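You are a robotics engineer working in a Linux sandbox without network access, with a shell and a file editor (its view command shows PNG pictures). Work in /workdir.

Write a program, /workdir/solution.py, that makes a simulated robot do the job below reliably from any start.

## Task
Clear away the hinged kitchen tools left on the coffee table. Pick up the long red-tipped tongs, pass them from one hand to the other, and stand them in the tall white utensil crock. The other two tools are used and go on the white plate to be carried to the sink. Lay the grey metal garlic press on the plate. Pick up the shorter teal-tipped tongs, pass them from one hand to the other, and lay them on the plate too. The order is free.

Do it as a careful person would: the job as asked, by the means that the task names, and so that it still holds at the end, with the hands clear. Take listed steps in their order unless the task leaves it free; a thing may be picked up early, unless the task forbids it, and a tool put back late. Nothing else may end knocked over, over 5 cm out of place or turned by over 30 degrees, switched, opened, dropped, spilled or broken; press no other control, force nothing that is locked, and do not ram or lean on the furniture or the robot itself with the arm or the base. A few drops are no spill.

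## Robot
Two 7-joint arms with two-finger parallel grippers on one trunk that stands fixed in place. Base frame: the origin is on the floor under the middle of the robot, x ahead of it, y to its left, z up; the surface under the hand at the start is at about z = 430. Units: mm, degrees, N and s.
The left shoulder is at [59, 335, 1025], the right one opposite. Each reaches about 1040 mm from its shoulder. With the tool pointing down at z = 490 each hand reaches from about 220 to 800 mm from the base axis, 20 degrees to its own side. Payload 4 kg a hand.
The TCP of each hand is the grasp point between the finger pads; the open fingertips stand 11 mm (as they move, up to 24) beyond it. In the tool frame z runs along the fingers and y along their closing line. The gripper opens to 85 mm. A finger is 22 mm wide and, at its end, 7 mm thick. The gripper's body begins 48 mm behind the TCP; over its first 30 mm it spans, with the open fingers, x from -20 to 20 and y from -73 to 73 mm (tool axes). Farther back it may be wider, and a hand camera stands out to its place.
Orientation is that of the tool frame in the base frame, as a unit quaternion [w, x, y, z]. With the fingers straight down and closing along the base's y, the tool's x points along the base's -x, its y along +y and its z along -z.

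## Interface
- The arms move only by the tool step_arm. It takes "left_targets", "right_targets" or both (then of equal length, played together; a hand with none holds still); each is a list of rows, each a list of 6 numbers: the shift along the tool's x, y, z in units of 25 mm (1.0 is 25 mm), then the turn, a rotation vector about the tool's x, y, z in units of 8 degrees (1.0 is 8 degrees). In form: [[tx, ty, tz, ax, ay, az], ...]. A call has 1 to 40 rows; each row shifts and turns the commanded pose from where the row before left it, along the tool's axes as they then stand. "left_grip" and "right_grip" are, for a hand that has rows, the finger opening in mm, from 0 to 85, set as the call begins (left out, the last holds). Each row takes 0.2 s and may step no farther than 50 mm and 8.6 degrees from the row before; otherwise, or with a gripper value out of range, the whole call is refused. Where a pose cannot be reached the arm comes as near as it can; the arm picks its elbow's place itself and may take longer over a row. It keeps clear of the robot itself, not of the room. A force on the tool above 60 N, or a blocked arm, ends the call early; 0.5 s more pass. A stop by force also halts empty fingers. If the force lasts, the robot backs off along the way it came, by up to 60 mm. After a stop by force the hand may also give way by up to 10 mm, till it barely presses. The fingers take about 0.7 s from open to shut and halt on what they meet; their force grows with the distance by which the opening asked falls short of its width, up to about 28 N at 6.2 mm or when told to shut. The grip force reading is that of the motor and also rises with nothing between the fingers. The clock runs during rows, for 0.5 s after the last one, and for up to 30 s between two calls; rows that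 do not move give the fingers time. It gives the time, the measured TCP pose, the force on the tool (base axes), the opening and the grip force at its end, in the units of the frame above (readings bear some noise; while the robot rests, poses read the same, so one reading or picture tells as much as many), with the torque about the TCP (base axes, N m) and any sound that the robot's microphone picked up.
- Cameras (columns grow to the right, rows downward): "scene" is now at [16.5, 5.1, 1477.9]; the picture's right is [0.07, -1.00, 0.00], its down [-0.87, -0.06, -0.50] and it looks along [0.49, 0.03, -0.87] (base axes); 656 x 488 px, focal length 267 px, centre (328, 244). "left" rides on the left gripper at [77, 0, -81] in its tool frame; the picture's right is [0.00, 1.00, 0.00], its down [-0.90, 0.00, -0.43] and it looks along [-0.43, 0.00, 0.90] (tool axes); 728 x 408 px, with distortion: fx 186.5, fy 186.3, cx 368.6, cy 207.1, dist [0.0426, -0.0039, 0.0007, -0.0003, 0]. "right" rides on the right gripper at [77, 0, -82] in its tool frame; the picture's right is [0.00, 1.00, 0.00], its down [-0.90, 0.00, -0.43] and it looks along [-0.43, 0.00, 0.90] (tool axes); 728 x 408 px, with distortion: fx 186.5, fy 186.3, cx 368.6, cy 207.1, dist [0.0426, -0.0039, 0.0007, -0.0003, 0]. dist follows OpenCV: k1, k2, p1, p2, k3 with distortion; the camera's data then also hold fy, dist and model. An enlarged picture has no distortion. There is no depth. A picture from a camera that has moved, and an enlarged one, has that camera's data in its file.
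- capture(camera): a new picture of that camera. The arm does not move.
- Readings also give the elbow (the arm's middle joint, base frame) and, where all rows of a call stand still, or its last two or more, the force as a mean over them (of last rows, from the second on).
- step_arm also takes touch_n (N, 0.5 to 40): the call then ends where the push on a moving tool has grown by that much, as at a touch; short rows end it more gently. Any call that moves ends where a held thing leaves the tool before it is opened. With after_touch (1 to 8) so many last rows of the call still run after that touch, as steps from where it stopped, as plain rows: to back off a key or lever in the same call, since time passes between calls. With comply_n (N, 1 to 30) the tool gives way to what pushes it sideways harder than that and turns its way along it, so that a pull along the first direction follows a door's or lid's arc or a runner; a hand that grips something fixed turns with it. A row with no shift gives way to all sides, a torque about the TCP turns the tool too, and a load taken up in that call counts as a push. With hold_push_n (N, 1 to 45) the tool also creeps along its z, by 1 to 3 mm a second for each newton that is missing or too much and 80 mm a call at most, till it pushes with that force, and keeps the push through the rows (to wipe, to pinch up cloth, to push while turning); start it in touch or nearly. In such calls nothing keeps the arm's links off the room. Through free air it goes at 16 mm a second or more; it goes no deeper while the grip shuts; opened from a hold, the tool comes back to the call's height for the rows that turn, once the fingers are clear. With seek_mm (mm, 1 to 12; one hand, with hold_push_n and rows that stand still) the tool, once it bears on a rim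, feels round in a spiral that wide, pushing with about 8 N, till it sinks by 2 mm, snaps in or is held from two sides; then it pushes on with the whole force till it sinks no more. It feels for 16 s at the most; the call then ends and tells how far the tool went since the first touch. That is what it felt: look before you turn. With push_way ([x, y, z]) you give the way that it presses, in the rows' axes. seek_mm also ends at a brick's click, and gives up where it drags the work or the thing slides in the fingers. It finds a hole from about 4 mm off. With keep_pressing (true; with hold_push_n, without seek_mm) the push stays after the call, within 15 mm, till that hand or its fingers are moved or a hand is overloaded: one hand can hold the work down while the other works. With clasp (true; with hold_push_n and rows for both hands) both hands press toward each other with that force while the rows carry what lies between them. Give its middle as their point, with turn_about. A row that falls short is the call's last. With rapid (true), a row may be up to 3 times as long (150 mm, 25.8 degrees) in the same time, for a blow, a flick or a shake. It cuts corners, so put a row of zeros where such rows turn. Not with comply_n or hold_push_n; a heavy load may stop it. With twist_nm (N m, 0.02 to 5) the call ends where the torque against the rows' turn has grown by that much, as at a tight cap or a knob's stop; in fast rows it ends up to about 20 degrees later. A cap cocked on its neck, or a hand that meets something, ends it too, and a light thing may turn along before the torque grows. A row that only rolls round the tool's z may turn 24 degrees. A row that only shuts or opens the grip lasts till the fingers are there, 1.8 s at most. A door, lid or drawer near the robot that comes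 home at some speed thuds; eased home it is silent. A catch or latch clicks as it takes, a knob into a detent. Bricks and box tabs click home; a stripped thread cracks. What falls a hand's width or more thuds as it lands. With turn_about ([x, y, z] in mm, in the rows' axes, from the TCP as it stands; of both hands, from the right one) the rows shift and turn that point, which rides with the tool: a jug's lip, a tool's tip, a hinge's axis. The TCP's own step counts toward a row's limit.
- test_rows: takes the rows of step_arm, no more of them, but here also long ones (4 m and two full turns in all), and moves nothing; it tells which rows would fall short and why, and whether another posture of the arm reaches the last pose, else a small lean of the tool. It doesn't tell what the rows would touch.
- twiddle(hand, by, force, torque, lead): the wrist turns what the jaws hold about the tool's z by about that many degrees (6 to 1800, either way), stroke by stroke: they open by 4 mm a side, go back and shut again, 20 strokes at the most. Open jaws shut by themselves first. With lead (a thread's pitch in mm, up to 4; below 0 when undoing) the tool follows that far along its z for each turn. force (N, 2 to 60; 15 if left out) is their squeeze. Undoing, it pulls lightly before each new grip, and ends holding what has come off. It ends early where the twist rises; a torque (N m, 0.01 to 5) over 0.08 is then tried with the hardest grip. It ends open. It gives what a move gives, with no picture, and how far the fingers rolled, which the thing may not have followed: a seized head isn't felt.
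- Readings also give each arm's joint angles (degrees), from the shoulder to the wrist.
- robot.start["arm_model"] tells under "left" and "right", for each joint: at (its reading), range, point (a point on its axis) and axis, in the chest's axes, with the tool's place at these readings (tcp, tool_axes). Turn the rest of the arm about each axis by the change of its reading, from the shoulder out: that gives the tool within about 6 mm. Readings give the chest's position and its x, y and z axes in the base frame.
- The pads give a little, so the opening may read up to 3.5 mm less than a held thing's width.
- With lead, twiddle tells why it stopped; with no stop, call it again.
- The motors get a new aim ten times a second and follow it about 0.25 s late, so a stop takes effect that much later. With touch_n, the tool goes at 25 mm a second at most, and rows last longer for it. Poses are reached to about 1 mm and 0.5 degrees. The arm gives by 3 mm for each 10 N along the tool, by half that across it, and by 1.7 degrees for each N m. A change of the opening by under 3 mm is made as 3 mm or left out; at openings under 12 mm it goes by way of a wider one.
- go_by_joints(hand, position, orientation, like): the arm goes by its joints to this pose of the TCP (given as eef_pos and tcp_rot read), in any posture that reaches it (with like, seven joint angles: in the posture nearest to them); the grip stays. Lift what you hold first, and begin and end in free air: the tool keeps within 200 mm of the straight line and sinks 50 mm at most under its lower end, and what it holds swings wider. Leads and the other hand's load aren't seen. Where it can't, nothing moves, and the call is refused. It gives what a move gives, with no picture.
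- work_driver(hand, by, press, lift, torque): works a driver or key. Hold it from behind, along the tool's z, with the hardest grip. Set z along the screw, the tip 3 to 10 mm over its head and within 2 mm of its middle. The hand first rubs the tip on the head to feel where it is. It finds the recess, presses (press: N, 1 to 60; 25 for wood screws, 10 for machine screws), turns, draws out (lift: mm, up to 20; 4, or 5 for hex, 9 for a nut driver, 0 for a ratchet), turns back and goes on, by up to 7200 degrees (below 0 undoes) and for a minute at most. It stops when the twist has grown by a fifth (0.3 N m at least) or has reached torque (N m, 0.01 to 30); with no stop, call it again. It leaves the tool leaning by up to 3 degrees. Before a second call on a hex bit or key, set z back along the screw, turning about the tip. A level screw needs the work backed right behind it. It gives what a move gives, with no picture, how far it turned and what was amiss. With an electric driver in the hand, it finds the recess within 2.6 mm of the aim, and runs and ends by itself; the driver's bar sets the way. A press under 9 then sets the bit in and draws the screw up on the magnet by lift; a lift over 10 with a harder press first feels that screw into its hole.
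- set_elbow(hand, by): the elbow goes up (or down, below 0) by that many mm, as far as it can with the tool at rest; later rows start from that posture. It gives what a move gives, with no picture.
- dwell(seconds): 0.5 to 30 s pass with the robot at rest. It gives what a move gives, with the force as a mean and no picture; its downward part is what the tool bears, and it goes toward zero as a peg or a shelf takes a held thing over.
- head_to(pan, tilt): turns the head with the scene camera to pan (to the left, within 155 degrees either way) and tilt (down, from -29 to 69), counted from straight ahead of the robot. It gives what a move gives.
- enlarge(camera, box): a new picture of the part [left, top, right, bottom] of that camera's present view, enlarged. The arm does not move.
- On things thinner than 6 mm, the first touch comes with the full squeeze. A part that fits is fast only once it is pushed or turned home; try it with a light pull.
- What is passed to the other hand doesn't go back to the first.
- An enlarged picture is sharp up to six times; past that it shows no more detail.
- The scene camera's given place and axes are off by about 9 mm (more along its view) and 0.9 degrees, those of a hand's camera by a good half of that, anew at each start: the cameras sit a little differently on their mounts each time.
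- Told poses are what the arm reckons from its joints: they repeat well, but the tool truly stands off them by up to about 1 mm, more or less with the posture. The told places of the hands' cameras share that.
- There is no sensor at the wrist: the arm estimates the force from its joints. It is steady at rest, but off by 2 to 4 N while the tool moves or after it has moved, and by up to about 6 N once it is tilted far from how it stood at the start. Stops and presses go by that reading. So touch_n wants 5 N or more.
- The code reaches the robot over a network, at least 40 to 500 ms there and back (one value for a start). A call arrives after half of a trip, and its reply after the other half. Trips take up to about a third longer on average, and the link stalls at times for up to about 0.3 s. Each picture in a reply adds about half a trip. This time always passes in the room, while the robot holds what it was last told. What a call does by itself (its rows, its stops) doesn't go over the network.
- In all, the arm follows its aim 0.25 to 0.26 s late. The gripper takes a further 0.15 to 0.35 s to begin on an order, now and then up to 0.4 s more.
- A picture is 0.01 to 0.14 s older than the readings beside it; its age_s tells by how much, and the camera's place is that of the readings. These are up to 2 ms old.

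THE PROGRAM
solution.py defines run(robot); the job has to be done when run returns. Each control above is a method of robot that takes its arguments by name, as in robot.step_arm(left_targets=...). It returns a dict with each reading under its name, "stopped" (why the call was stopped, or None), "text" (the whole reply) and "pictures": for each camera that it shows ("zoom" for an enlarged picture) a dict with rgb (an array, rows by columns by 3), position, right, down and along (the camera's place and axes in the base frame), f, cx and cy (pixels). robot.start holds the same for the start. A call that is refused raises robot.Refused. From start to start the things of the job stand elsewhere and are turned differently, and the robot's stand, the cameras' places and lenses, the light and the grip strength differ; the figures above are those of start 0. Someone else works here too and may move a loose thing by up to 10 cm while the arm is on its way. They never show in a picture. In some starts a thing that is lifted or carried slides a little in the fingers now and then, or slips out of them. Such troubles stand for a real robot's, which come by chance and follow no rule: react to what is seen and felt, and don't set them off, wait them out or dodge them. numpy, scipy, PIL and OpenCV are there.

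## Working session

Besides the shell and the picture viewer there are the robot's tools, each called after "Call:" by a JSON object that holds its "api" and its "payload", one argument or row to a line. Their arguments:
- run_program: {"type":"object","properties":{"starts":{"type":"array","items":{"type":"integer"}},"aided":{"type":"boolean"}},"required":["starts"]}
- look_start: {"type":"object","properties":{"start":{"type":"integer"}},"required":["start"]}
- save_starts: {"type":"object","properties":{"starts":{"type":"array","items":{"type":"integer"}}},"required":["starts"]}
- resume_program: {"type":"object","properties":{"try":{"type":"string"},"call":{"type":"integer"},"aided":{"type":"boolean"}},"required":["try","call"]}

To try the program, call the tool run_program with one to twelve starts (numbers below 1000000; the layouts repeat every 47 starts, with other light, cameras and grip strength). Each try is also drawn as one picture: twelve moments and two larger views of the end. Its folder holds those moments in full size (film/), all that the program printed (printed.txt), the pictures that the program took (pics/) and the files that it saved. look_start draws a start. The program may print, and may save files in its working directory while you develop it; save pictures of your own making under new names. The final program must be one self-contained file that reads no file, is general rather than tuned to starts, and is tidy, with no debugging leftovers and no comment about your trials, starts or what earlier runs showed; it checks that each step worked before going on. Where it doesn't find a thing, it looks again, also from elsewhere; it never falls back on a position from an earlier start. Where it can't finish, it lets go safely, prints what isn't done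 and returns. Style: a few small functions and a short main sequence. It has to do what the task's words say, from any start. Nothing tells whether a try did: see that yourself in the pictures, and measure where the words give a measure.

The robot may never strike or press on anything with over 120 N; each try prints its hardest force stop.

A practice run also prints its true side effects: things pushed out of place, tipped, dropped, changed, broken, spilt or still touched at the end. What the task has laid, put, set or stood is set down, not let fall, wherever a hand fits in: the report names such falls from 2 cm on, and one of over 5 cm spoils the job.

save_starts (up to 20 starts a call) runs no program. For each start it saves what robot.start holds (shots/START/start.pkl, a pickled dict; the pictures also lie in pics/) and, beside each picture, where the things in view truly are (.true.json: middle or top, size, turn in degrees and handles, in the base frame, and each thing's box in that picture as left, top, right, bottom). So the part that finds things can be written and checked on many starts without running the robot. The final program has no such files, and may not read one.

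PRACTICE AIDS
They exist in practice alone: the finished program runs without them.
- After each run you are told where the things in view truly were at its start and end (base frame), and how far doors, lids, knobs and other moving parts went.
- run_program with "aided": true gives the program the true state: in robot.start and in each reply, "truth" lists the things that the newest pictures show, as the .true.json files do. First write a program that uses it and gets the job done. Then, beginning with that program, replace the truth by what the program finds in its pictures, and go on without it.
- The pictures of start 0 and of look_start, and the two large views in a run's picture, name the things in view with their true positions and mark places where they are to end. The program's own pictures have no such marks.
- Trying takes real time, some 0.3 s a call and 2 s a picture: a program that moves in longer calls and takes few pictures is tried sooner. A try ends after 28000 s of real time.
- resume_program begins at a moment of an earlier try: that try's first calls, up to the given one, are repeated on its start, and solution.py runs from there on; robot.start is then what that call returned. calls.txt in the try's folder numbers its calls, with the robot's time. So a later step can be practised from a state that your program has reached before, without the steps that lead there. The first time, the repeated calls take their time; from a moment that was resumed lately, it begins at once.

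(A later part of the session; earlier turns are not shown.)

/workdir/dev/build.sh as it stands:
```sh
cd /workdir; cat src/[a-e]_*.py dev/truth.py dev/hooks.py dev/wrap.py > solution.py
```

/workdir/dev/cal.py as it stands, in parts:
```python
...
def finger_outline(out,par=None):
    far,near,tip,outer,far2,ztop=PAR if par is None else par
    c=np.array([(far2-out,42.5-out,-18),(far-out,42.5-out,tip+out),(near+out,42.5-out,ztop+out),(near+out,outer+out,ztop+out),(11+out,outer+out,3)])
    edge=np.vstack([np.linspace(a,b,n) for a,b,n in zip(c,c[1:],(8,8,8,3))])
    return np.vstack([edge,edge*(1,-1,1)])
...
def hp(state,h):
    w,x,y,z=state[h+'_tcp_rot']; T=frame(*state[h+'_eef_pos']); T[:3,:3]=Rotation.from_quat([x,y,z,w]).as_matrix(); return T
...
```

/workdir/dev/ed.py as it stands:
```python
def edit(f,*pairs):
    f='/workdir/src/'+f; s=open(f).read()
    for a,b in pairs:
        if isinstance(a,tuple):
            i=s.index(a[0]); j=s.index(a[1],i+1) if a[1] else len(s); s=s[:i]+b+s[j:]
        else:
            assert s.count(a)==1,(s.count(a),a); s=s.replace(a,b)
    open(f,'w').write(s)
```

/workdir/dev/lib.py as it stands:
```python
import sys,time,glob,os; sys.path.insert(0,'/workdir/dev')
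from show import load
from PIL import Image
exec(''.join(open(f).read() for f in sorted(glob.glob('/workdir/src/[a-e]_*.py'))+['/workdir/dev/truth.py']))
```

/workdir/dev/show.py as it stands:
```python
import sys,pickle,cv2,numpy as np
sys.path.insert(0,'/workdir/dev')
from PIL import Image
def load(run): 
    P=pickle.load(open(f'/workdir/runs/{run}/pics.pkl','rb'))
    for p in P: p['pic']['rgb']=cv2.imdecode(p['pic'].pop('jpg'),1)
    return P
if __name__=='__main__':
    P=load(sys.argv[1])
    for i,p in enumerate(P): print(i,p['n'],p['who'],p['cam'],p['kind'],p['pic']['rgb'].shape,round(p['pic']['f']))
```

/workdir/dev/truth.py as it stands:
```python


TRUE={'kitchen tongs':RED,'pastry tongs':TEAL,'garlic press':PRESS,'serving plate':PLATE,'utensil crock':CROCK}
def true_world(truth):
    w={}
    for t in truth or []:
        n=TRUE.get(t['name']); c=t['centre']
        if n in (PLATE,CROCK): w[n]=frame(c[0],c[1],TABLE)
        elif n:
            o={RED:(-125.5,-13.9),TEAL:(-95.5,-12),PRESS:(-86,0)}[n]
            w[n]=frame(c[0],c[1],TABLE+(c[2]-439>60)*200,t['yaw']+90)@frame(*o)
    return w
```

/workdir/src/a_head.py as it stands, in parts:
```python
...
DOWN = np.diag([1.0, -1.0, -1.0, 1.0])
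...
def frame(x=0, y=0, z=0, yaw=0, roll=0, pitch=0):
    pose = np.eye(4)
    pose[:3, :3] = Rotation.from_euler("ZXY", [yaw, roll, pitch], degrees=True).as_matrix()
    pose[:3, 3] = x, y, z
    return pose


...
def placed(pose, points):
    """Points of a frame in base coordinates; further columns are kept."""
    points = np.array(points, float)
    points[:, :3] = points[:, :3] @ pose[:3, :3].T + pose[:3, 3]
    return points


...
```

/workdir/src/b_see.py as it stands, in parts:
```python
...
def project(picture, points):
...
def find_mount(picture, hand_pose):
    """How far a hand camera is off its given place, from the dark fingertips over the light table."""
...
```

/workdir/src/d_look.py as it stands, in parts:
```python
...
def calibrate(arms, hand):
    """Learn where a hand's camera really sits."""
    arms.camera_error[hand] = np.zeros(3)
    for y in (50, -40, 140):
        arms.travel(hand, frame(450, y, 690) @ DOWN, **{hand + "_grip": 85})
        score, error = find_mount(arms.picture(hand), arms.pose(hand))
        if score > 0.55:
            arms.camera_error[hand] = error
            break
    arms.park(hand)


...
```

Call:
{"api": "run_program", "payload": {
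  "starts": [0,5,15,7,9,10,11,12,13,16,17,18],
  "aided": true
}}

```text
start 0: the program ran to its end; ended at 229 s after 145 calls; force stops 0; side effects: none; picture: runs/013_start0/film.png
truly, at the start (base frame, mm): kitchen tongs middle [689.0, 161.0, 439.0], turned 111.0 degrees; utensil crock middle [870.0, -4.0, 515.0], turned -73.0 degrees; garlic press middle [676.0, -44.0, 442.0], turned -107.0 degrees; serving plate middle [549.0, -264.0, 442.0], turned -87.0 degrees; pastry tongs middle [507.0, 40.0, 439.0], turned -94.0 degrees; kitchen tongs arm middle [674.0, 194.0, 439.0], turned to -0.0 degrees (shut 0.0, open 14.0)
truly, at the end (base frame, mm): kitchen tongs middle [849.0, -24.0, 557.0], turned 105.0 degrees; utensil crock middle [870.0, -4.0, 515.0], turned -73.0 degrees; garlic press middle [543.0, -242.0, 452.0], turned -82.0 degrees; serving plate middle [549.0, -264.0, 442.0], turned -87.0 degrees; pastry tongs middle [545.0, -293.0, 459.0], turned -82.0 degrees; book Country Kitchens middle [629.0, 460.0, 442.0], turned 84.0 degrees; pastry tongs arm middle [551.0, -321.0, 461.0], turned to -0.0 degrees (shut 0.0, open 14.0); garlic press lever middle [524.0, -245.0, 465.0], turned to -0.0 degrees (shut 0.0, open 150.0)
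truly, parts that move: kitchen tongs arm turns from 0 (shut) to 14 (open) degrees: -0 at the start, -0 to 13.5 on the way, -0 at the end; pastry tongs arm turns from 0 (shut) to 14 (open) degrees: -0 at the start, -0 to 13.5 on the way, -0 at the end; garlic press lever turns from 0 (shut) to 150 (open) degrees: -0 at the start, -0 to -0 on the way, -0 at the end
All three tools are cleared away.

start 5: the program ran to its end; ended at 302 s after 146 calls; force stops 0; side effects: none; picture: runs/013_start5/film.png
truly, at the start (base frame, mm): kitchen tongs middle [670.0, 152.0, 439.0], turned -11.0 degrees; utensil crock middle [922.0, 103.0, 515.0], turned 11.0 degrees; garlic press middle [573.0, -58.0, 442.0], turned -79.0 degrees; serving plate middle [842.0, -234.0, 442.0], turned 6.0 degrees; pastry tongs middle [520.0, 124.0, 439.0], turned 130.0 degrees; book Country Kitchens middle [645.0, 460.0, 442.0], turned 84.0 degrees
truly, at the end (base frame, mm): kitchen tongs middle [900.0, 84.0, 557.0], turned 103.0 degrees; utensil crock middle [922.0, 103.0, 515.0], turned 11.0 degrees; garlic press middle [836.0, -216.0, 451.0], turned -84.0 degrees; serving plate middle [843.0, -234.0, 442.0], turned 5.0 degrees; pastry tongs middle [845.0, -269.0, 460.0], turned -82.0 degrees; book Country Kitchens middle [645.0, 460.0, 442.0], turned 84.0 degrees
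truly, parts that move: pastry tongs arm turns from 0 (shut) to 14 (open) degrees: -0 at the start, -0 to 13.5 on the way, -0 at the end; garlic press lever turns from 0 (shut) to 150 (open) degrees: -0 at the start, -0 to -0 on the way, -0 at the end; kitchen tongs arm turns from 0 (shut) to 14 (open) degrees: -0 at the start, -0 to 13.5 on the way, -0 at the end
All three tools are cleared away.

start 15: the program ran to its end; ended at 264 s after 169 calls; force stops 0; side effects: none; picture: runs/013_start15/film.png
truly, at the start (base frame, mm): kitchen tongs middle [705.0, 235.0, 439.0], turned 0.0 degrees; utensil crock middle [950.0, -137.0, 515.0], turned 87.0 degrees; garlic press middle [865.0, 75.0, 442.0], turned 47.0 degrees; serving plate middle [593.0, -138.0, 442.0], turned -1.0 degrees; pastry tongs middle [549.0, 241.0, 439.0], turned -59.0 degrees; pastry tongs arm middle [566.0, 218.0, 439.0], turned to -0.0 degrees (shut 0.0, open 14.0); kitchen tongs arm middle [740.0, 237.0, 439.0], turned to -0.0 degrees (shut 0.0, open 14.0)
truly, at the end (base frame, mm): kitchen tongs middle [925.0, -152.0, 557.0], turned 92.0 degrees; utensil crock middle [950.0, -137.0, 515.0], turned 87.0 degrees; garlic press middle [582.0, -110.0, 453.0], turned 110.0 degrees; serving plate middle [593.0, -138.0, 442.0], turned -1.0 degrees; pastry tongs middle [585.0, -187.0, 456.0], turned -60.0 degrees; book Country Kitchens middle [640.0, 520.0, 442.0], turned 84.0 degrees; pastry tongs arm middle [600.0, -210.0, 463.0], turned to -0.0 degrees (shut 0.0, open 14.0)
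truly, parts that move: pastry tongs arm turns from 0 (shut) to 14 (open) degrees: -0 at the start, -0 to 13.5 on the way, -0 at the end; kitchen tongs arm turns from 0 (shut) to 14 (open) degrees: -0 at the start, -0 to 13.5 on the way, -0 at the end; garlic press lever turns from 0 (shut) to 150 (open) degrees: -0 at the start, -0 to -0 on the way, -0 at the end
All three tools are cleared away.

start 7: the program ran to its end; ended at 318 s after 196 calls; force stops 0; side effects: none; picture: runs/013_start7/film.png
truly, at the start (base frame, mm): kitchen tongs middle [705.0, 168.0, 439.0], turned 0.0 degrees; utensil crock middle [878.0, 30.0, 515.0], turned 34.0 degrees; garlic press middle [556.0, -202.0, 442.0], turned 52.0 degrees; serving plate middle [791.0, -234.0, 442.0], turned -98.0 degrees; pastry tongs middle [630.0, 224.0, 439.0], turned -5.0 degrees; garlic press lever middle [570.0, -213.0, 457.0], turned to -0.0 degrees (shut 0.0, open 150.0)
truly, at the end (base frame, mm): kitchen tongs middle [858.0, 8.0, 557.0], turned 107.0 degrees; utensil crock middle [878.0, 30.0, 515.0], turned 34.0 degrees; garlic press middle [752.0, -217.0, 456.0], turned -82.0 degrees; serving plate middle [791.0, -234.0, 442.0], turned -98.0 degrees; pastry tongs middle [761.0, -272.0, 456.0], turned -80.0 degrees; book Country Kitchens middle [640.0, 453.0, 442.0], turned 84.0 degrees
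truly, parts that move: garlic press lever turns from 0 (shut) to 150 (open) degrees: -0 at the start, -0 to -0 on the way, -0 at the end; pastry tongs arm turns from 0 (shut) to 14 (open) degrees: -0 at the start, -0 to 13.5 on the way, -0 at the end; kitchen tongs arm turns from 0 (shut) to 14 (open) degrees: -0 at the start, -0 to 13.5 on the way, -0 at the end
the plate is not where it was
All three tools are cleared away.

start 9: the program ran to its end; ended at 260 s after 153 calls; force stops 0; side effects: none; picture: runs/013_start9/film.png
truly, at the start (base frame, mm): kitchen tongs middle [672.0, 300.0, 439.0], turned 86.0 degrees; utensil crock middle [929.0, 94.0, 515.0], turned 2.0 degrees; garlic press middle [710.0, 112.0, 442.0], turned 142.0 degrees; serving plate middle [688.0, -168.0, 442.0], turned -83.0 degrees; pastry tongs middle [533.0, 132.0, 439.0], turned -137.0 degrees
truly, at the end (base frame, mm): kitchen tongs middle [909.0, 72.0, 557.0], turned 111.0 degrees; utensil crock middle [929.0, 94.0, 515.0], turned 2.0 degrees; garlic press middle [693.0, -191.0, 453.0], turned 104.0 degrees; serving plate middle [688.0, -168.0, 442.0], turned -83.0 degrees; pastry tongs middle [670.0, -117.0, 462.0], turned -77.0 degrees; book Country Kitchens middle [652.0, 510.0, 442.0], turned 84.0 degrees
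truly, parts that move: kitchen tongs arm turns from 0 (shut) to 14 (open) degrees: -0 at the start, -0 to 13.5 on the way, -0 at the end; pastry tongs arm turns from 0 (shut) to 14 (open) degrees: -0 at the start, -0 to 13.5 on the way, -0 at the end; garlic press lever turns from 0 (shut) to 150 (open) degrees: -0 at the start, -0 to -0 on the way, -0 at the end
All three tools are cleared away.

start 10: the program ran to its end; ended at 236 s after 154 calls; force stops 0; side effects: none; picture: runs/013_start10/film.png
truly, at the start (base frame, mm): kitchen tongs middle [631.0, 273.0, 439.0], turned -1.0 degrees; utensil crock middle [874.0, 224.0, 515.0], turned -42.0 degrees; garlic press middle [770.0, 85.0, 442.0], turned -97.0 degrees; serving plate middle [654.0, -131.0, 442.0], turned -151.0 degrees; pastry tongs middle [528.0, 224.0, 439.0], turned 161.0 degrees
truly, at the end (base frame, mm): kitchen tongs middle [860.0, 197.0, 557.0], turned 125.0 degrees; utensil crock middle [874.0, 224.0, 515.0], turned -42.0 degrees; garlic press middle [646.0, -112.0, 452.0], turned -82.0 degrees; serving plate middle [654.0, -131.0, 442.0], turned -151.0 degrees; pastry tongs middle [652.0, -158.0, 459.0], turned -81.0 degrees; book Country Kitchens middle [640.0, 608.0, 442.0], turned 84.0 degrees
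truly, parts that move: pastry tongs arm turns from 0 (shut) to 14 (open) degrees: -0 at the start, -0 to 13.5 on the way, -0 at the end; kitchen tongs arm turns from 0 (shut) to 14 (open) degrees: -0 at the start, -0 to 13.5 on the way, -0 at the end; garlic press lever turns from 0 (shut) to 150 (open) degrees: -0 at the start, -0 to -0 on the way, -0 at the end
All three tools are cleared away.

start 11: the program ran to its end; ended at 309 s after 181 calls; force stops 0; side effects: none; picture: runs/013_start11/film.png
truly, at the start (base frame, mm): kitchen tongs middle [707.0, 223.0, 439.0], turned -1.0 degrees; utensil crock middle [854.0, 158.0, 515.0], turned -146.0 degrees; garlic press middle [521.0, 42.0, 442.0], turned -55.0 degrees; serving plate middle [579.0, -186.0, 442.0], turned -81.0 degrees; pastry tongs middle [451.0, 207.0, 439.0], turned 45.0 degrees
truly, at the end (base frame, mm): kitchen tongs middle [844.0, 130.0, 557.0], turned 132.0 degrees; utensil crock middle [854.0, 158.0, 515.0], turned -146.0 degrees; garlic press middle [577.0, -170.0, 452.0], turned -82.0 degrees; serving plate middle [579.0, -186.0, 442.0], turned -81.0 degrees; pastry tongs middle [586.0, -204.0, 459.0], turned -78.0 degrees; book Country Kitchens middle [540.0, 548.0, 442.0], turned 84.0 degrees; succulent middle [750.0, 538.0, 482.0], turned 0.0 degrees; pastry tongs arm middle [593.0, -231.0, 460.0], turned to -0.0 degrees (shut 0.0, open 14.0); garlic press lever middle [558.0, -174.0, 465.0], turned to -0.0 degrees (shut 0.0, open 150.0)
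truly, parts that move: pastry tongs arm turns from 0 (shut) to 14 (open) degrees: -0 at the start, -0 to 13.5 on the way, -0 at the end; garlic press lever turns from 0 (shut) to 150 (open) degrees: -0 at the start, -0 to -0 on the way, -0 at the end; kitchen tongs arm turns from 0 (shut) to 14 (open) degrees: -0 at the start, -0 to 13.5 on the way, -0 at the end
the garlic press does not stay in place
the garlic press slipped out of the right hand
All three tools are cleared away.

start 12: the program ran to its end; ended at 263 s after 163 calls; force stops 0; side effects: none; picture: runs/013_start12/film.png
truly, at the start (base frame, mm): kitchen tongs middle [580.0, 180.0, 439.0], turned 156.0 degrees; utensil crock middle [874.0, -161.0, 515.0], turned 45.0 degrees; garlic press middle [724.0, 85.0, 442.0], turned -16.0 degrees; serving plate middle [598.0, -268.0, 442.0], turned -77.0 degrees; pastry tongs middle [446.0, 156.0, 439.0], turned 0.0 degrees; kitchen tongs arm middle [547.0, 193.0, 439.0], turned to -0.0 degrees (shut 0.0, open 14.0); jar candle middle [777.0, 240.0, 475.0], turned 0.0 degrees; garlic press lever middle [719.0, 68.0, 457.0], turned to -0.0 degrees (shut 0.0, open 150.0); pastry tongs arm middle [474.0, 158.0, 439.0], turned to -0.0 degrees (shut 0.0, open 14.0)
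truly, at the end (base frame, mm): kitchen tongs middle [855.0, -183.0, 557.0], turned 110.0 degrees; utensil crock middle [874.0, -161.0, 515.0], turned 45.0 degrees; garlic press middle [592.0, -246.0, 452.0], turned -82.0 degrees; serving plate middle [598.0, -268.0, 442.0], turned -77.0 degrees; pastry tongs middle [593.0, -285.0, 459.0], turned -82.0 degrees; book Country Kitchens middle [517.0, 460.0, 442.0], turned 84.0 degrees; pastry tongs arm middle [598.0, -312.0, 460.0], turned to -0.0 degrees (shut 0.0, open 14.0); succulent middle [727.0, 450.0, 482.0], turned 0.0 degrees; garlic press lever middle [573.0, -249.0, 465.0], turned to -0.0 degrees (shut 0.0, open 150.0)
truly, parts that move: kitchen tongs arm turns from 0 (shut) to 14 (open) degrees: -0 at the start, -0 to 13.5 on the way, -0 at the end; garlic press lever turns from 0 (shut) to 150 (open) degrees: -0 at the start, -0 to -0 on the way, -0 at the end; pastry tongs arm turns from 0 (shut) to 14 (open) degrees: -0 at the start, -0 to 13.5 on the way, -0 at the end
the garlic press slipped out of the right hand
All three tools are cleared away.

start 13: the program ran to its end; ended at 620 s after 303 calls; force stops 0; side effects: serving plate was pushed out of place; picture: runs/013_start13/film.png
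truly, at the start (base frame, mm): kitchen tongs middle [565.0, 292.0, 439.0], turned 81.0 degrees; utensil crock middle [770.0, 143.0, 515.0], turned 109.0 degrees; garlic press middle [611.0, 2.0, 442.0], turned 90.0 degrees; serving plate middle [702.0, -218.0, 442.0], turned -128.0 degrees; pastry tongs middle [504.0, 138.0, 439.0], turned 85.0 degrees; garlic press lever middle [629.0, 2.0, 457.0], turned to -0.0 degrees (shut 0.0, open 150.0)
truly, at the end (base frame, mm): kitchen tongs middle [751.0, 110.0, 563.0], turned 131.0 degrees; utensil crock middle [770.0, 143.0, 515.0], turned 109.0 degrees; garlic press middle [656.0, -227.0, 452.0], turned -96.0 degrees; serving plate middle [655.0, -210.0, 442.0], turned -169.0 degrees; pastry tongs middle [732.0, -120.0, 463.0], turned -120.0 degrees; book Country Kitchens middle [590.0, 502.0, 442.0], turned 84.0 degrees; succulent middle [800.0, 492.0, 482.0], turned 0.0 degrees
truly, parts that move: garlic press lever turns from 0 (shut) to 150 (open) degrees: -0 at the start, -0 to -0 on the way, -0 at the end; kitchen tongs arm turns from 0 (shut) to 14 (open) degrees: -0 at the start, -0 to 13.5 on the way, -0 at the end; pastry tongs arm turns from 0 (shut) to 14 (open) degrees: -0 at the start, -0 to 13.5 on the way, -0 at the end
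the plate is not where it was
the grip on the teal tongs failed
the right arm fell short
the right arm fell short
the grip on the teal tongs failed
the grip on the teal tongs failed
the grip on the teal tongs failed
the grip on the teal tongs failed
Not done: teal tongs

start 16: the program ran to its end; ended at 257 s after 157 calls; force stops 0; side effects: none; picture: runs/013_start16/film.png
truly, at the start (base frame, mm): kitchen tongs middle [655.0, 330.0, 439.0], turned 0.0 degrees; utensil crock middle [859.0, 248.0, 515.0], turned -128.0 degrees; garlic press middle [475.0, 152.0, 442.0], turned -163.0 degrees; serving plate middle [627.0, -154.0, 442.0], turned -36.0 degrees; pastry tongs middle [562.0, 289.0, 439.0], turned -8.0 degrees; pastry tongs arm middle [590.0, 287.0, 439.0], turned to -0.0 degrees (shut 0.0, open 14.0); garlic press lever middle [469.0, 169.0, 457.0], turned to -0.0 degrees (shut 0.0, open 150.0)
truly, at the end (base frame, mm): kitchen tongs middle [835.0, 231.0, 557.0], turned 100.0 degrees; utensil crock middle [859.0, 248.0, 515.0], turned -128.0 degrees; garlic press middle [632.0, -172.0, 452.0], turned 107.0 degrees; serving plate middle [627.0, -154.0, 442.0], turned -36.0 degrees; pastry tongs middle [618.0, -93.0, 461.0], turned -74.0 degrees; book Country Kitchens middle [590.0, 615.0, 442.0], turned 84.0 degrees; succulent middle [800.0, 605.0, 482.0], turned 0.0 degrees
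truly, parts that move: pastry tongs arm turns from 0 (shut) to 14 (open) degrees: -0 at the start, -0 to 13.5 on the way, -0 at the end; garlic press lever turns from 0 (shut) to 150 (open) degrees: -0 at the start, -0 to 0.1 on the way, -0 at the end; kitchen tongs arm turns from 0 (shut) to 14 (open) degrees: -0 at the start, -0 to 13.5 on the way, -0 at the end
All three tools are cleared away.

start 17: the program ran to its end; ended at 306 s after 148 calls; force stops 0; side effects: none; picture: runs/013_start17/film.png
truly, at the start (base frame, mm): kitchen tongs middle [658.0, 198.0, 439.0], turned 6.0 degrees; utensil crock middle [882.0, 33.0, 515.0], turned -100.0 degrees; garlic press middle [497.0, 91.0, 437.0], turned 89.0 degrees; serving plate middle [639.0, -154.0, 442.0], turned 98.0 degrees; pastry tongs middle [477.0, 295.0, 439.0], turned -176.0 degrees
truly, at the end (base frame, mm): kitchen tongs middle [866.0, 7.0, 558.0], turned 119.0 degrees; utensil crock middle [882.0, 33.0, 515.0], turned -100.0 degrees; garlic press middle [648.0, -166.0, 451.0], turned 107.0 degrees; serving plate middle [638.0, -154.0, 442.0], turned 98.0 degrees; pastry tongs middle [613.0, -88.0, 463.0], turned -71.0 degrees; book Country Kitchens middle [537.0, 560.0, 442.0], turned 84.0 degrees; succulent middle [747.0, 550.0, 482.0], turned 0.0 degrees
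truly, parts that move: pastry tongs arm turns from 0 (shut) to 14 (open) degrees: -0 at the start, -0 to 13.5 on the way, -0 at the end; garlic press lever turns from 0 (shut) to 150 (open) degrees: -0 at the start, -0 to -0 on the way, -0 at the end; kitchen tongs arm turns from 0 (shut) to 14 (open) degrees: -0 at the start, -0 to 13.5 on the way, -0 at the end
All three tools are cleared away.

start 18: the program ran to its end; ended at 292 s after 148 calls; force stops 0; side effects: none; picture: runs/013_start18/film.png
truly, at the start (base frame, mm): kitchen tongs middle [610.0, 298.0, 439.0], turned -156.0 degrees; utensil crock middle [849.0, 103.0, 515.0], turned 162.0 degrees; garlic press middle [526.0, 76.0, 442.0], turned -104.0 degrees; serving plate middle [595.0, -163.0, 442.0], turned 72.0 degrees; pastry tongs middle [487.0, 250.0, 439.0], turned -178.0 degrees; garlic press lever middle [508.0, 81.0, 457.0], turned to -0.0 degrees (shut 0.0, open 150.0)
truly, at the end (base frame, mm): kitchen tongs middle [832.0, 77.0, 557.0], turned 118.0 degrees; utensil crock middle [849.0, 103.0, 515.0], turned 162.0 degrees; garlic press middle [586.0, -164.0, 450.0], turned -164.0 degrees; serving plate middle [595.0, -163.0, 442.0], turned 72.0 degrees; pastry tongs middle [613.0, -212.0, 461.0], turned -72.0 degrees; book Country Kitchens middle [539.0, 560.0, 442.0], turned 84.0 degrees; succulent middle [749.0, 550.0, 482.0], turned 0.0 degrees; pastry tongs arm middle [623.0, -238.0, 462.0], turned to -0.0 degrees (shut 0.0, open 14.0); garlic press lever middle [572.0, -183.0, 452.0], turned to -0.0 degrees (shut 0.0, open 150.0)
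truly, parts that move: garlic press lever turns from 0 (shut) to 150 (open) degrees: -0 at the start, -0 to -0 on the way, -0 at the end; kitchen tongs arm turns from 0 (shut) to 14 (open) degrees: -0 at the start, -0 to 13.5 on the way, -0 at the end; pastry tongs arm turns from 0 (shut) to 14 (open) degrees: -0 at the start, -0 to 13.5 on the way, -0 at the end
All three tools are cleared away.
```

```bash
cd /workdir && sh dev/sum.sh 013 | cut -c1-170
```

```text
== 013_start0
   >>> # MOUNT 0.38 [  0.8 -19.  -12.8]
   >>> # MOUNT 0.42 [-20.4 -27.2 -20.8]
   >>> # MOUNT 0.49 [ 10.6 -30.6 -28.6]
   >>> # MOUNT 0.45 [  1.8 -17.2 -15.8]
   >>> # MOUNT 0.38 [ -8.4 -10.6   0.8]
   >>> # MOUNT 0.47 [ 16.8 -28.4 -37.2]
   LOAD 0.67 slid 53 hinge [-122.   -0.   71.] a-18
   87 follow<try_route<travel<lay SLIDE garr [-40, -58, 48, 31]->[-16, -62, 31, 32]
== 013_start10
   2 feasible<try_route<park<free_hands infeasible
   >>> # MOUNT 0.45 [ -6.  -19.4 -25.4]
   >>> # MOUNT 0.51 [-20.4  -8.    2.4]
   >>> # MOUNT 0.51 [-20.4  -8.    2.8]
   >>> # MOUNT 0.45 [ -5.  -15.4 -31.4]
   >>> # MOUNT 0.40 [-30.4  24.2  20.2]
   >>> # MOUNT 0.53 [-19.   -5.   -2.6]
   STOCK scene 0.91 0.83 0.92 0.81 0.61 0.03 0.03 | red 35,-11,-2 tea 33,-7,-2 gar 38,-15,-2 pla 26,-17 cro 42,-14 | tall [[938
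   AGAIN gar 0.92 moved 41 err 2,3,0
   61 follow<try_route<travel<approach MOVED[pastry tongs [528, 224, 439]->[546, 291, 439] y172 t1]
   AGAIN tea 0.72 moved 72 err 1,1,1
   63 feasible<try_route<travel<approach MOVED[pastry tongs [547, 292, 439]->[552, 312, 439] y175 t1]
   91 follow<try_route<travel<lay SLIDE garr [-126, -25, -16, 23]->[-32, -66, 49, 33]
   94 follow<try_route<travel<lay SLIDE garr [-32, -66, 49, 33]->[-19, -60, 26, 33]
== 013_start11
   >>> # MOUNT 0.53 [-28.6 -18.8  -0.2]
   >>> # MOUNT 0.44 [-10.   10.    3.4]
   >>> # MOUNT 0.47 [-33.   36.   11.4]
   >>> # MOUNT 0.41 [-32.4   3.   36.2]
   >>> # MOUNT 0.46 [-32.8   3.2  37.2]
   >>> # MOUNT 0.49 [ -9.4 -13.6   0.8]
   36 follow<try_route<travel<approach MOVED[garlic press [521, 42, 442]->[567, 26, 442] y-62 t0]
   37 approach<pick<clear_away MOVED[garlic press [567, 26, 442]->[576, 23, 442] y-64 t0]
   AGAIN gar 0.63 moved 186 err -184,78,-34
   AGAIN gar 0.67 moved 188 err -239,209,-78
   AGAIN gar 0.26 moved 180 err -241,40,-90
   >>> the garlic press does not stay in place
   59 follow<pick<clear_away  3 (right hand): the held thing left the tool; the commanded pose 
   >>> the garlic press slipped out of the right hand
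   120 follow<try_route<travel<lay SLIDE pasr [-22, -1, 5, 37]->[-20, 0, 3, 43]
   123 follow<try_route<travel<lay SLIDE garr [-33, -32, 54, 30]->[-18, -53, 32, 31]
   STOCK scene 0.79 0.47 0.50 0.88 0.61 0.48 0.47 | red -7,-1,1 tea -5,15,0 gar -41,20,178 pla -5,16 cro -16,6 | tall [[784, 32
== 013_start12
   >>> # MOUNT 0.49 [-10.6 -12.4  -6.8]
   >>> # MOUNT 0.37 [ -7.4  13.6 -12.8]
   >>> # MOUNT 0.45 [ -1.6 -19.4 -23.2]
   >>> # MOUNT 0.34 [-14.6 -13.8  -0.8]
   >>> # MOUNT 0.36 [ -9.   17.  -11.4]
   >>> # MOUNT 0.36 [ -6.4 -20.6 -17.2]
   41 follow<pick<clear_away  3 (right hand): the held thing left the tool; the commanded pose 
   >>> the garlic press slipped out of the right hand
   105 follow<try_route<travel<lay SLIDE garr [-35, -52, 50, 30]->[-25, -50, 27, 30]
   126 follow<try_route<travel<pass_over SLIDE kitl [-125, 1, 20, 0]->[-124, 0, 30, -1]
== 013_start13
   >>> # MOUNT 0.54 [-14.4  -6.    2.8]
   >>> # MOUNT 0.48 [ -5.  19. -13.]
   >>> # MOUNT 0.52 [-14.6  -6.    1.6]
   >>> # MOUNT 0.54 [-26.   -4.4  19.4]
   >>> # MOUNT 0.56 [-26.2  -5.   19.8]
   AGAIN gar 0.88 moved 24 err -25,2,0
   AGAIN gar 0.80 moved 6 err -31,2,0
   AGAIN pla 0.26 moved 30 err -16,-22
   AGAIN pla 0.25 moved 4 err -18,-26
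   49 follow<release<lay<clear_away MOVED[garlic press [718, -258, 458]->[714, -233, 453] y-57 t98]
   STOCK scene 0.82 0.69 0.53 0.88 0.56 0.61 0.18 | red -25,-0,0 tea -24,-0,-1 gar -48,17,147 pla -30,4 cro -28,1 | tall [[815,
   AGAIN pla 0.24 moved None err -2,-1
   >>> the plate is not where it was
   AGAIN tea 0.55 moved 19 err -4,-26,-2
   AGAIN tea 0.43 moved 6 err -2,-24,0
   AGAIN pla 0.26 moved 44 err -20,22
   AGAIN pla 0.28 moved 4 err -20,26
   STOCK scene 0.82 0.50 0.55 0.82 0.55 0.62 0.24 | red -3,-22,0 tea 14,-20,-3 gar -24,-7,147 pla -6,-20 cro -4,-23 | tall [[83
   AGAIN tea 0.65 moved 47 err -24,4,-1
   AGAIN tea 0.55 moved 8 err -32,1,-1
   132 grip<pick<clear_away  1 (right hand): the held thing left the tool; the commanded pose 
   >>> the grip on the teal tongs failed
   STOCK scene 0.82 0.48 0.53 0.75 0.53 0.54 0.21 | red -41,2,0 tea -23,2,0 gar -57,20,147 pla -44,5 cro -42,1 | tall [[800, 28
   AGAIN red 0.75 moved 44 err 3,-3,0
   STOCK scene 0.27 0.49 0.54 0.73 0.52 0.54 0.21 | red up tea 21,-4,0 gar -13,16,147 pla 0,-1 cro 0,-3 | tall [[844, 276], [81
   AGAIN tea 0.67 moved 46 err -24,5,2
   AGAIN tea 0.52 moved 12 err -36,4,2
   >>> the right arm fell short
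   STOCK scene 0.27 0.50 0.55 0.73 0.50 0.51 0.25 | red up tea -27,5,1 gar -56,24,148 pla -45,8 cro -44,5 | tall [[799, 285], [
   AGAIN tea 0.67 moved 6 err -30,10,1
   AGAIN tea 0.57 moved 4 err -34,11,1
   >>> the right arm fell short
   STOCK scene 0.27 0.54 0.51 0.76 0.52 0.55 0.28 | red up tea -27,10,-1 gar -58,27,149 pla -47,14 cro -48,11 | tall [[796, 290
   AGAIN tea 0.64 moved 7 err -22,10,1
   AGAIN tea 0.67 moved 4 err -20,10,-1
   >>> the grip on the teal tongs failed
   STOCK scene 0.29 0.58 0.53 0.76 0.51 0.59 0.29 | red up tea -24,12,-1 gar -53,27,149 pla -43,14 cro -44,11 | tall [[800, 291
   AGAIN tea 0.66 moved 5 err -20,10,1
   AGAIN tea 0.67 moved 2 err -22,11,1
   >>> the grip on the teal tongs failed
   STOCK scene 0.28 0.57 0.58 0.76 0.51 0.62 0.30 | red up tea -21,8,1 gar -49,26,151 pla -39,13 cro -40,9 | tall [[803, 289], 
   AGAIN tea 0.65 moved 3 err -22,11,1
   AGAIN tea 0.63 moved 0.0 err -22,11,1
   >>> the grip on the teal tongs failed
   STOCK scene 0.29 0.63 0.61 0.76 0.52 0.66 0.32 | red up tea -21,12,-1 gar -49,28,148 pla -40,16 cro -40,13 | tall [[803, 292
   AGAIN tea 0.65 moved 6 err -20,14,1
   AGAIN tea 0.67 moved 2 err -20,12,1
   >>> the grip on the teal tongs failed
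   STOCK scene 0.30 0.65 0.62 0.74 0.49 0.66 0.34 | red up tea -20,13,-0 gar -46,29,150 pla -39,18 cro -40,15 | tall [[804, 293
   >>> Not done: teal tongs
== 013_start15
   >>> # MOUNT 0.53 [-21.    3.6   5.4]
   >>> # MOUNT 0.41 [-21.2   3.6   5.8]
   >>> # MOUNT 0.50 [-21.    3.    5.4]
   >>> # MOUNT 0.47 [-17.6  -5.4   0.8]
   >>> # MOUNT 0.43 [-17.  -6.  -1.]
   >>> # MOUNT 0.57 [-17.6  -5.4  -1.4]
   AGAIN gar 0.83 moved 2 err -5,12,0
   AGAIN pla 0.30 moved 6 err -12,6
   105 follow<try_route<travel<lay SLIDE garr [-91, 69, 13, -130]->[105, -58, 148, -140]
   AGAIN pla 0.29 moved 48 err -35,-37
   AGAIN pla 0.27 moved 20 err -15,-35
== 013_start16
   2 feasible<try_route<park<free_hands infeasible
   >>> # MOUNT 0.45 [ -4.2 -17.  -15.8]
   >>> # MOUNT 0.52 [-17.8  -7.2   6.2]
   >>> # MOUNT 0.56 [-17.6  -7.    6.2]
   >>> # MOUNT 0.47 [ -8.6 -18.   -6.4]
   >>> # MOUNT 0.46 [-20.6  -8.4  11.2]
   >>> # MOUNT 0.49 [  3.2 -27.6 -26.8]
   AGAIN tea 0.74 moved 25 err -10,-21,-1
   AGAIN tea 0.70 moved 0.0 err -10,-21,-1
   91 follow<try_route<travel<lay SLIDE garr [97, 72, 143, -141]->[112, 70, 124, -140]
   AGAIN red 0.71 moved 2 err -5,-22,0
   AGAIN red 0.54 moved 0.0 err -5,-22,0
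   AGAIN cro 0.29 moved 52 err -19,24
   LOAD 0.49 slid 43 hinge [-10.   0.  26.] a144
   AGAIN cro 0.30 moved 3 err -21,26
== 013_start17
   2 feasible<try_route<park<free_hands infeasible
   >>> # MOUNT 0.47 [ -2.2 -17.  -19.8]
   >>> # MOUNT 0.49 [-17.6  -6.    3.6]
   >>> # MOUNT 0.50 [-14.4  -8.    0.2]
   >>> # MOUNT 0.45 [ -7.4 -17.  -15.8]
   >>> # MOUNT 0.43 [-19.2  -8.4   4.8]
   >>> # MOUNT 0.48 [ -0.2 -22.8 -27.8]
   70 follow<try_route<travel<pass_over SLIDE pasl [-124, 0, 20, -1]->[-123, 0, 30, -5]
   90 follow<try_route<travel<lay SLIDE garr [103, 66, 146, -143]->[115, 73, 126, -142]
== 013_start18
   2 feasible<try_route<park<free_hands infeasible
   >>> # MOUNT 0.37 [ -2.2 -17.4 -18.2]
   >>> # MOUNT 0.47 [-14.2  -8.4   0.8]
   >>> # MOUNT 0.48 [-10.6 -11.4  -5.8]
   >>> # MOUNT 0.38 [ -6.  -18.  -14.6]
   >>> # MOUNT 0.45 [-15.4 -10.    0.4]
   >>> # MOUNT 0.51 [-17.2  -8.4   3.8]
   AGAIN gar 0.71 moved 10 err 13,-5,-0
   46 follow<try_route<travel<lay SLIDE garr [-94, -1, 2, 0]->[-94, 0, 10, -5]
   52 follow<release<lay<clear_away MOVED[garlic press [579, -151, 452]->[586, -164, 450] y-164 t90]
   111 follow<try_route<travel<pass_over SLIDE kitl [-129, 1, 18, 0]->[-128, 0, 28, -2]
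== 013_start5
   2 feasible<try_route<park<free_hands infeasible
   >>> # MOUNT 0.51 [-10.2  -6.   -2.8]
   >>> # MOUNT 0.43 [ -1.2  13.4 -16.8]
   >>> # MOUNT 0.55 [  0.  -13.  -19.4]
   >>> # MOUNT 0.52 [-14.4  -9.   -1.2]
   >>> # MOUNT 0.39 [-15.   -7.    0.4]
   >>> # MOUNT 0.51 [ -6.2 -14.4 -13.8]
   88 follow<try_route<travel<lay SLIDE garr [-42, -53, 45, 31]->[-22, -66, 28, 31]
   AGAIN red 0.62 moved 20 err -2,-12,0
   AGAIN cro 0.45 moved 22 err -12,13
== 013_start7
   >>> # MOUNT 0.46 [-23.8  -5.6   9.2]
   >>> # MOUNT 0.44 [-29.6  25.   17. ]
   >>> # MOUNT 0.49 [-20.   -9.    2.4]
   >>> # MOUNT 0.57 [-19.6  -2.4   2.6]
   AGAIN gar 0.82 moved 24 err 12,-8,-1
   30 follow<try_route<travel<approach MOVED[garlic press [556, -202, 442]->[582, -252, 442] y54 t0]
   AGAIN gar 0.65 moved 50 err 8,0,-1
   AGAIN pla 0.26 moved 42 err -33,0
   AGAIN pla 0.22 moved None err -33,0
   >>> the plate is not where it was
   AGAIN gar 0.85 moved 13 err 1,-14,0
   AGAIN pla 0.25 moved 32 err -31,-2
   AGAIN pla 0.25 moved 15 err -45,-6
   AGAIN tea 0.49 moved 0.0 err 1,-4,-1
   AGAIN pla 0.26 moved 46 err -45,-8
   135 follow<try_route<travel<lay SLIDE garr [-52, -49, 18, 40]->[-15, -54, 43, 41]
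   AGAIN pla 0.27 moved 23 err -29,-24
   138 follow<try_route<travel<lay SLIDE garr [-15, -54, 43, 41]->[-13, -69, 15, 41]
== 013_start9
   >>> # MOUNT 0.51 [-17.2  -4.4   5.8]
   >>> # MOUNT 0.38 [-10.6  -9.4  -6.4]
   >>> # MOUNT 0.49 [-10.   -9.4  -6. ]
   >>> # MOUNT 0.44 [ -1.4 -17.6 -16.2]
   >>> # MOUNT 0.37 [-12.2  -9.8  -1.2]
   >>> # MOUNT 0.50 [-12. -10.   0.]
   60 follow<try_route<travel<approach MOVED[pastry tongs [533, 132, 439]->[530, 60, 439] y-150 t1]
   61 approach<pick<clear_away MOVED[pastry tongs [530, 60, 439]->[530, 38, 439] y-153 t1]
   AGAIN tea 0.78 moved 89 err -3,26,3
   LOAD 0.63 slid 22 hinge [-3.  0.  4.] a145
```

```bash
cd /workdir && python3 - <<'P'
import sys; sys.path.insert(0,'dev')
from cal import hp
exec(open('dev/lib.py').read())
ims=[]
for run in('013_start13','013_start0','013_start7'):
    for p in [p for p in load(run) if p['who'].startswith('calib')][:2]:
        T=hp(p['state'],p['cam']); sc,e=find_mount(p['pic'],T); im=p['pic']['rgb'].copy(); print(sc,e,p['state'][p['cam']+'_finger_gap'])
        for q in project(p['pic'],placed(T,finger_outline(0))-T[:3,:3]@e): cv2.circle(im,tuple(map(int,q.round())),0,(0,255,0),-1)
        ims.append(im)
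Image.fromarray(np.vstack([np.hstack(ims[i:i+2]) for i in range(0,len(ims),2)])).save('dev/m.png')
P
```

```text
0.53706145 [-14.4  -6.    2.8] 85.3
0.48090312 [ -5.  19. -13.] 85.3
0.3841799 [  0.8 -19.  -12.8] 85.2
0.42266002 [-20.4 -27.2 -20.8] 85.2
0.45849505 [-23.8  -5.6   9.2] 85.1
0.44239834 [-29.6  25.   17. ] 85.1
```

View /workdir/dev/m.png

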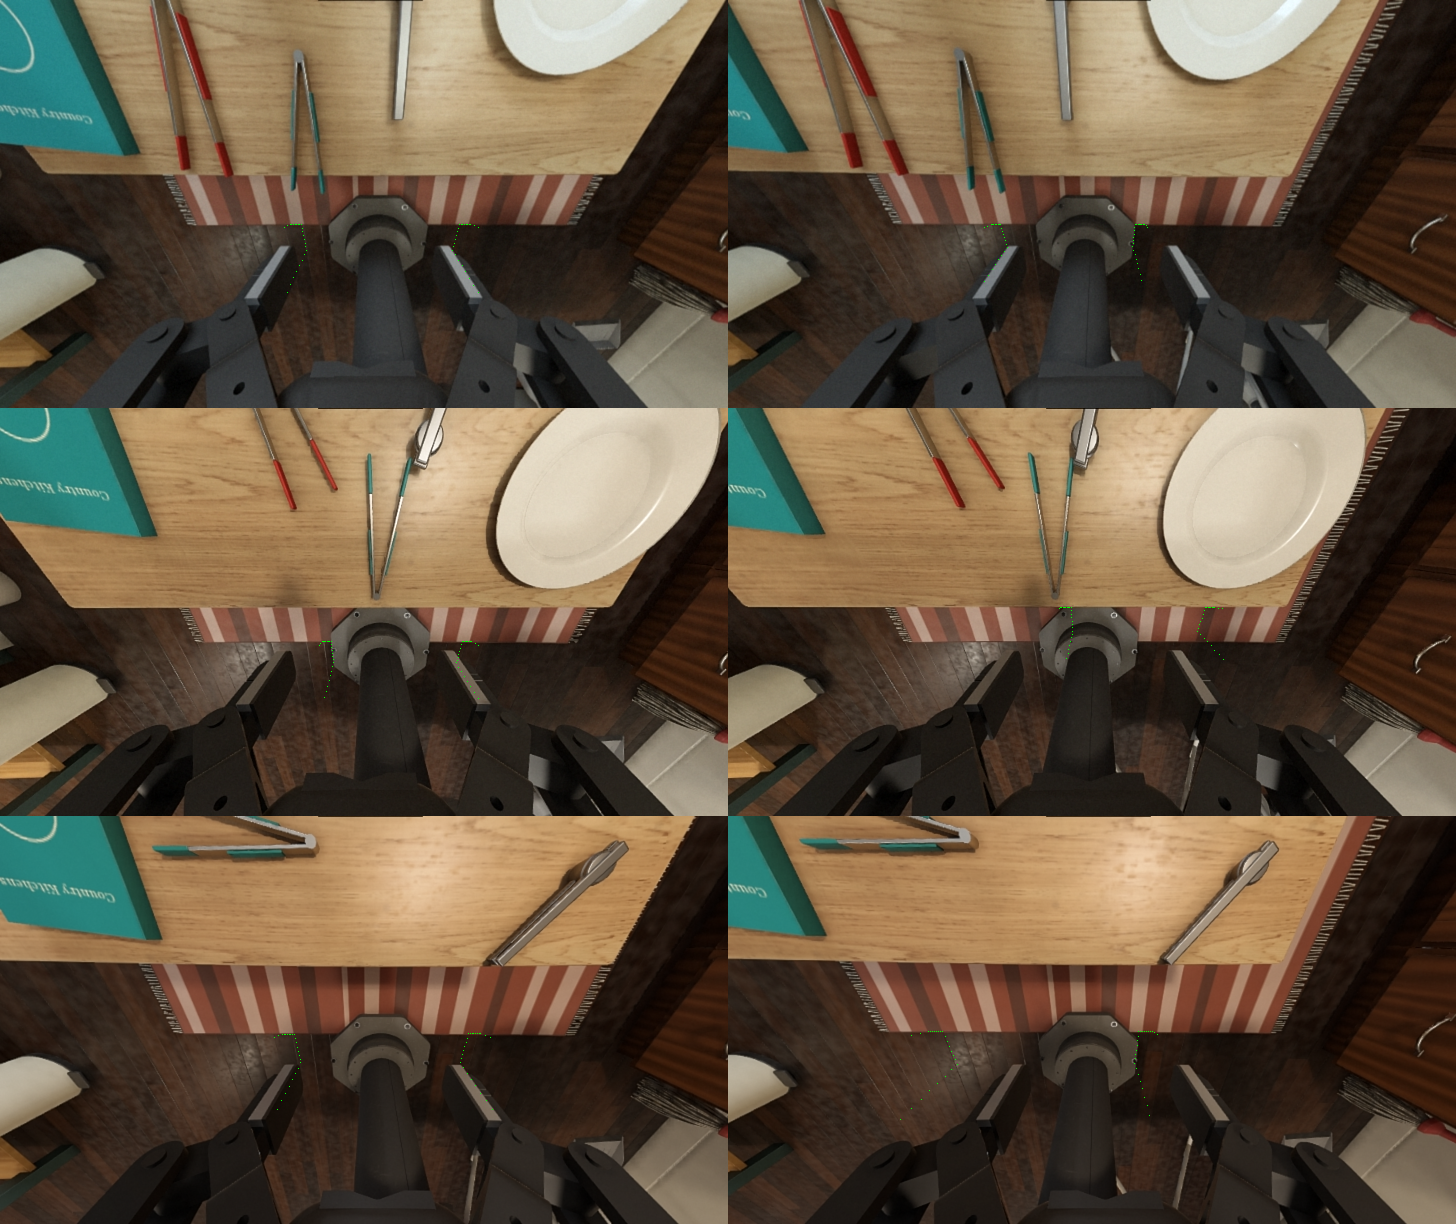

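```bash
cd /workdir && python3 - <<'P'
import sys; sys.path.insert(0,'dev')
from ed import edit
edit('d_look.py',('frame(450, y, 690) @ DOWN','frame(650, y, 700, pitch=-45) @ DOWN'),('score > 0.55','score > 0.65'))
P
sh dev/build.sh; grep -n -B6 -A10 'slid 53' runs/013_start0/log.txt | cut -c1-230; python3 dev/show.py 013_start11 | awk '{print $1,$2,$3,$5}' | sed -n '7,18p;36,50p' | tr '\n' ';'
```

```text
78- 65 step_ar follow<pick<clear_away                       t91 l n3 [535,30,502,-5,0,0] F[1,-0,-1] g13.2/25 q[38,82,11,71,-22,30,-12] IN[pas l -121,0,61 a-17 o14] r5
79- 66 test_ro feasible<try_route<travel<pass_over<clear_aw l ok r0
80- 67 step_ar follow<try_route<travel<pass_over            t95 l n15 [590,94,527,90,-0,0] F[-0,-0,-0] g13.2/26 q[38,82,29,70,-49,40,-82] IN[pas l -121,-1,61 a-18 o14] r9
81- 68 test_ro feasible<try_route<travel<pass_over<clear_aw r ok r0
82- 69 step_ar follow<try_route<travel<pass_over            t100 r n18 [372,-79,532,90,0,-48] F[4,-2,1] g60.3/0 q[-8,90,-13,111,71,-37,33] IN[pas l -121,-1,61 a-18 o14] r12
83- 70 capture pass_over<clear_away                         {'camera': 'right'} r1
84:>>> # LOAD 0.67 slid 53 hinge [-122.   -0.   71.] a-18
85- 71 step_ar follow<pass_over<clear_away                  t101 l n3 [590,108,539,90,-0,18] F[2,-2,-1] g13.2/26 q[20,78,12,78,-60,34,-55] IN[pas l -122,-0,61 a-17 o14] r4
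86- 72 test_ro feasible<try_route<park<pass_over<clear_away r ok r1
87- 73 step_ar follow<try_route<park<pass_over              t105 r n18 [450,-511,718,-0,0,0] F[2,0,1] g60.0/0 q[-32,47,-9,110,16,25,10] IN[pas l -122,-0,61 a-17 o14] r11
88- 74 test_ro feasible<try_route<travel<pass_over<clear_aw r ok r0
89- 75 step_ar follow<try_route<travel<pass_over            t110 r n19 [589,-64,597,90,-0,-35] F[3,-2,0] g60.3/0 q[-18,91,-54,80,47,29,59] IN[pas l -122,-0,61 a-17 o14] r12
90- 76 step_ar follow<pass_over<clear_away                  t111 r n2 [591,-38,558,90,-0,-35] F[2,-3,1] g60.0/0 q[-14,95,-53,75,47,27,59] IN[pas l -122,-0,62 a-18 o14] r3
91- 77 step_ar follow<pass_over<clear_away                  t113 r n9 [589,-14,522,90,-0,-35] F[2,-2,0] g60.0/0 q[-10,99,-53,70,47,26,60] IN[pas l -122,-0,62 a-18 o14] r6
92- 78 step_ar grip<pass_over<clear_away                    t115 r n1 [590,-14,522,90,-0,-35] F[3,-2,-0] g13.2/28 q[-10,99,-53,70,47,26,60] IN[pas l -121,-1,62 a-18 o14] IN[pas r -13,-1,-4 a35 o14] r5
93- 79 step_ar grip<release<pass_over<clear_away            t116 l n1 [590,108,539,90,0,18] F[1,-2,-0] g70.5/0 q[20,78,12,78,-60,34,-55] IN[pas r -12,-1,-4 a36 o13] r4
94- 80 step_ar follow<release<pass_over<clear_away          t118 l n4 [590,128,616,90,0,18] F[0,-2,-1] g70.5/0 q[19,68,14,84,-56,38,-56] IN[pas r -13,-1,-4 a35 o13] r4
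6 28 zoom<take_stock<take_stock<survey scene;7 29 zoom<take_stock<take_stock<survey zoom;8 30 zoom<take_stock<take_stock<survey scene;9 31 zoom<take_stock<take_stock<survey zoom;10 34 approach<pick<clear_away right;11 37 approach<pick<clear_away right;12 40 approach<pick<clear_away right;13 43 approach<pick<clear_away right;14 46 zoom<take_stock<take_stock<survey scene;15 47 zoom<take_stock<take_stock<survey zoom;16 48 zoom<take_stock<take_stock<survey scene;17 49 zoom<take_stock<take_stock<survey zoom;35 129 zoom<take_stock<take_stock<survey scene;36 130 zoom<take_stock<take_stock<survey zoom;37 131 zoom<take_stock<take_stock<survey scene;38 132 zoom<take_stock<take_stock<survey zoom;39 135 approach<pick<clear_away left;40 138 approach<pick<clear_away left;41 147 pass_over<clear_away right;42 164 zoom<watch_crock<stand<clear_away left;43 165 zoom<watch_crock<stand<clear_away zoom;44 176 zoom<take_stock<take_stock<survey scene;45 177 zoom<take_stock<take_stock<survey zoom;46 178 zoom<take_stock<take_stock<survey scene;47 179 zoom<take_stock<take_stock<survey zoom;48 180 zoom<take_stock<take_stock<survey scene;49 181 zoom<take_stock<take_stock<survey zoom;
```

```bash
cd /workdir && python3 - <<'P'
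import sys; sys.path.insert(0,'dev')
from draw import *
P=load('013_start11'); a=[i for i,p in enumerate(P) if p['who'].startswith('approach')][:4]
b=[i for i,p in enumerate(P) if p['kind']=='zoom' and 'take_stock' in p['who'] and p['n']>125][:2]
os.system('python3 dev/draw.py '+' '.join(f'013_start11:{i}' for i in a+b))
P
```

```text
(no output)
```

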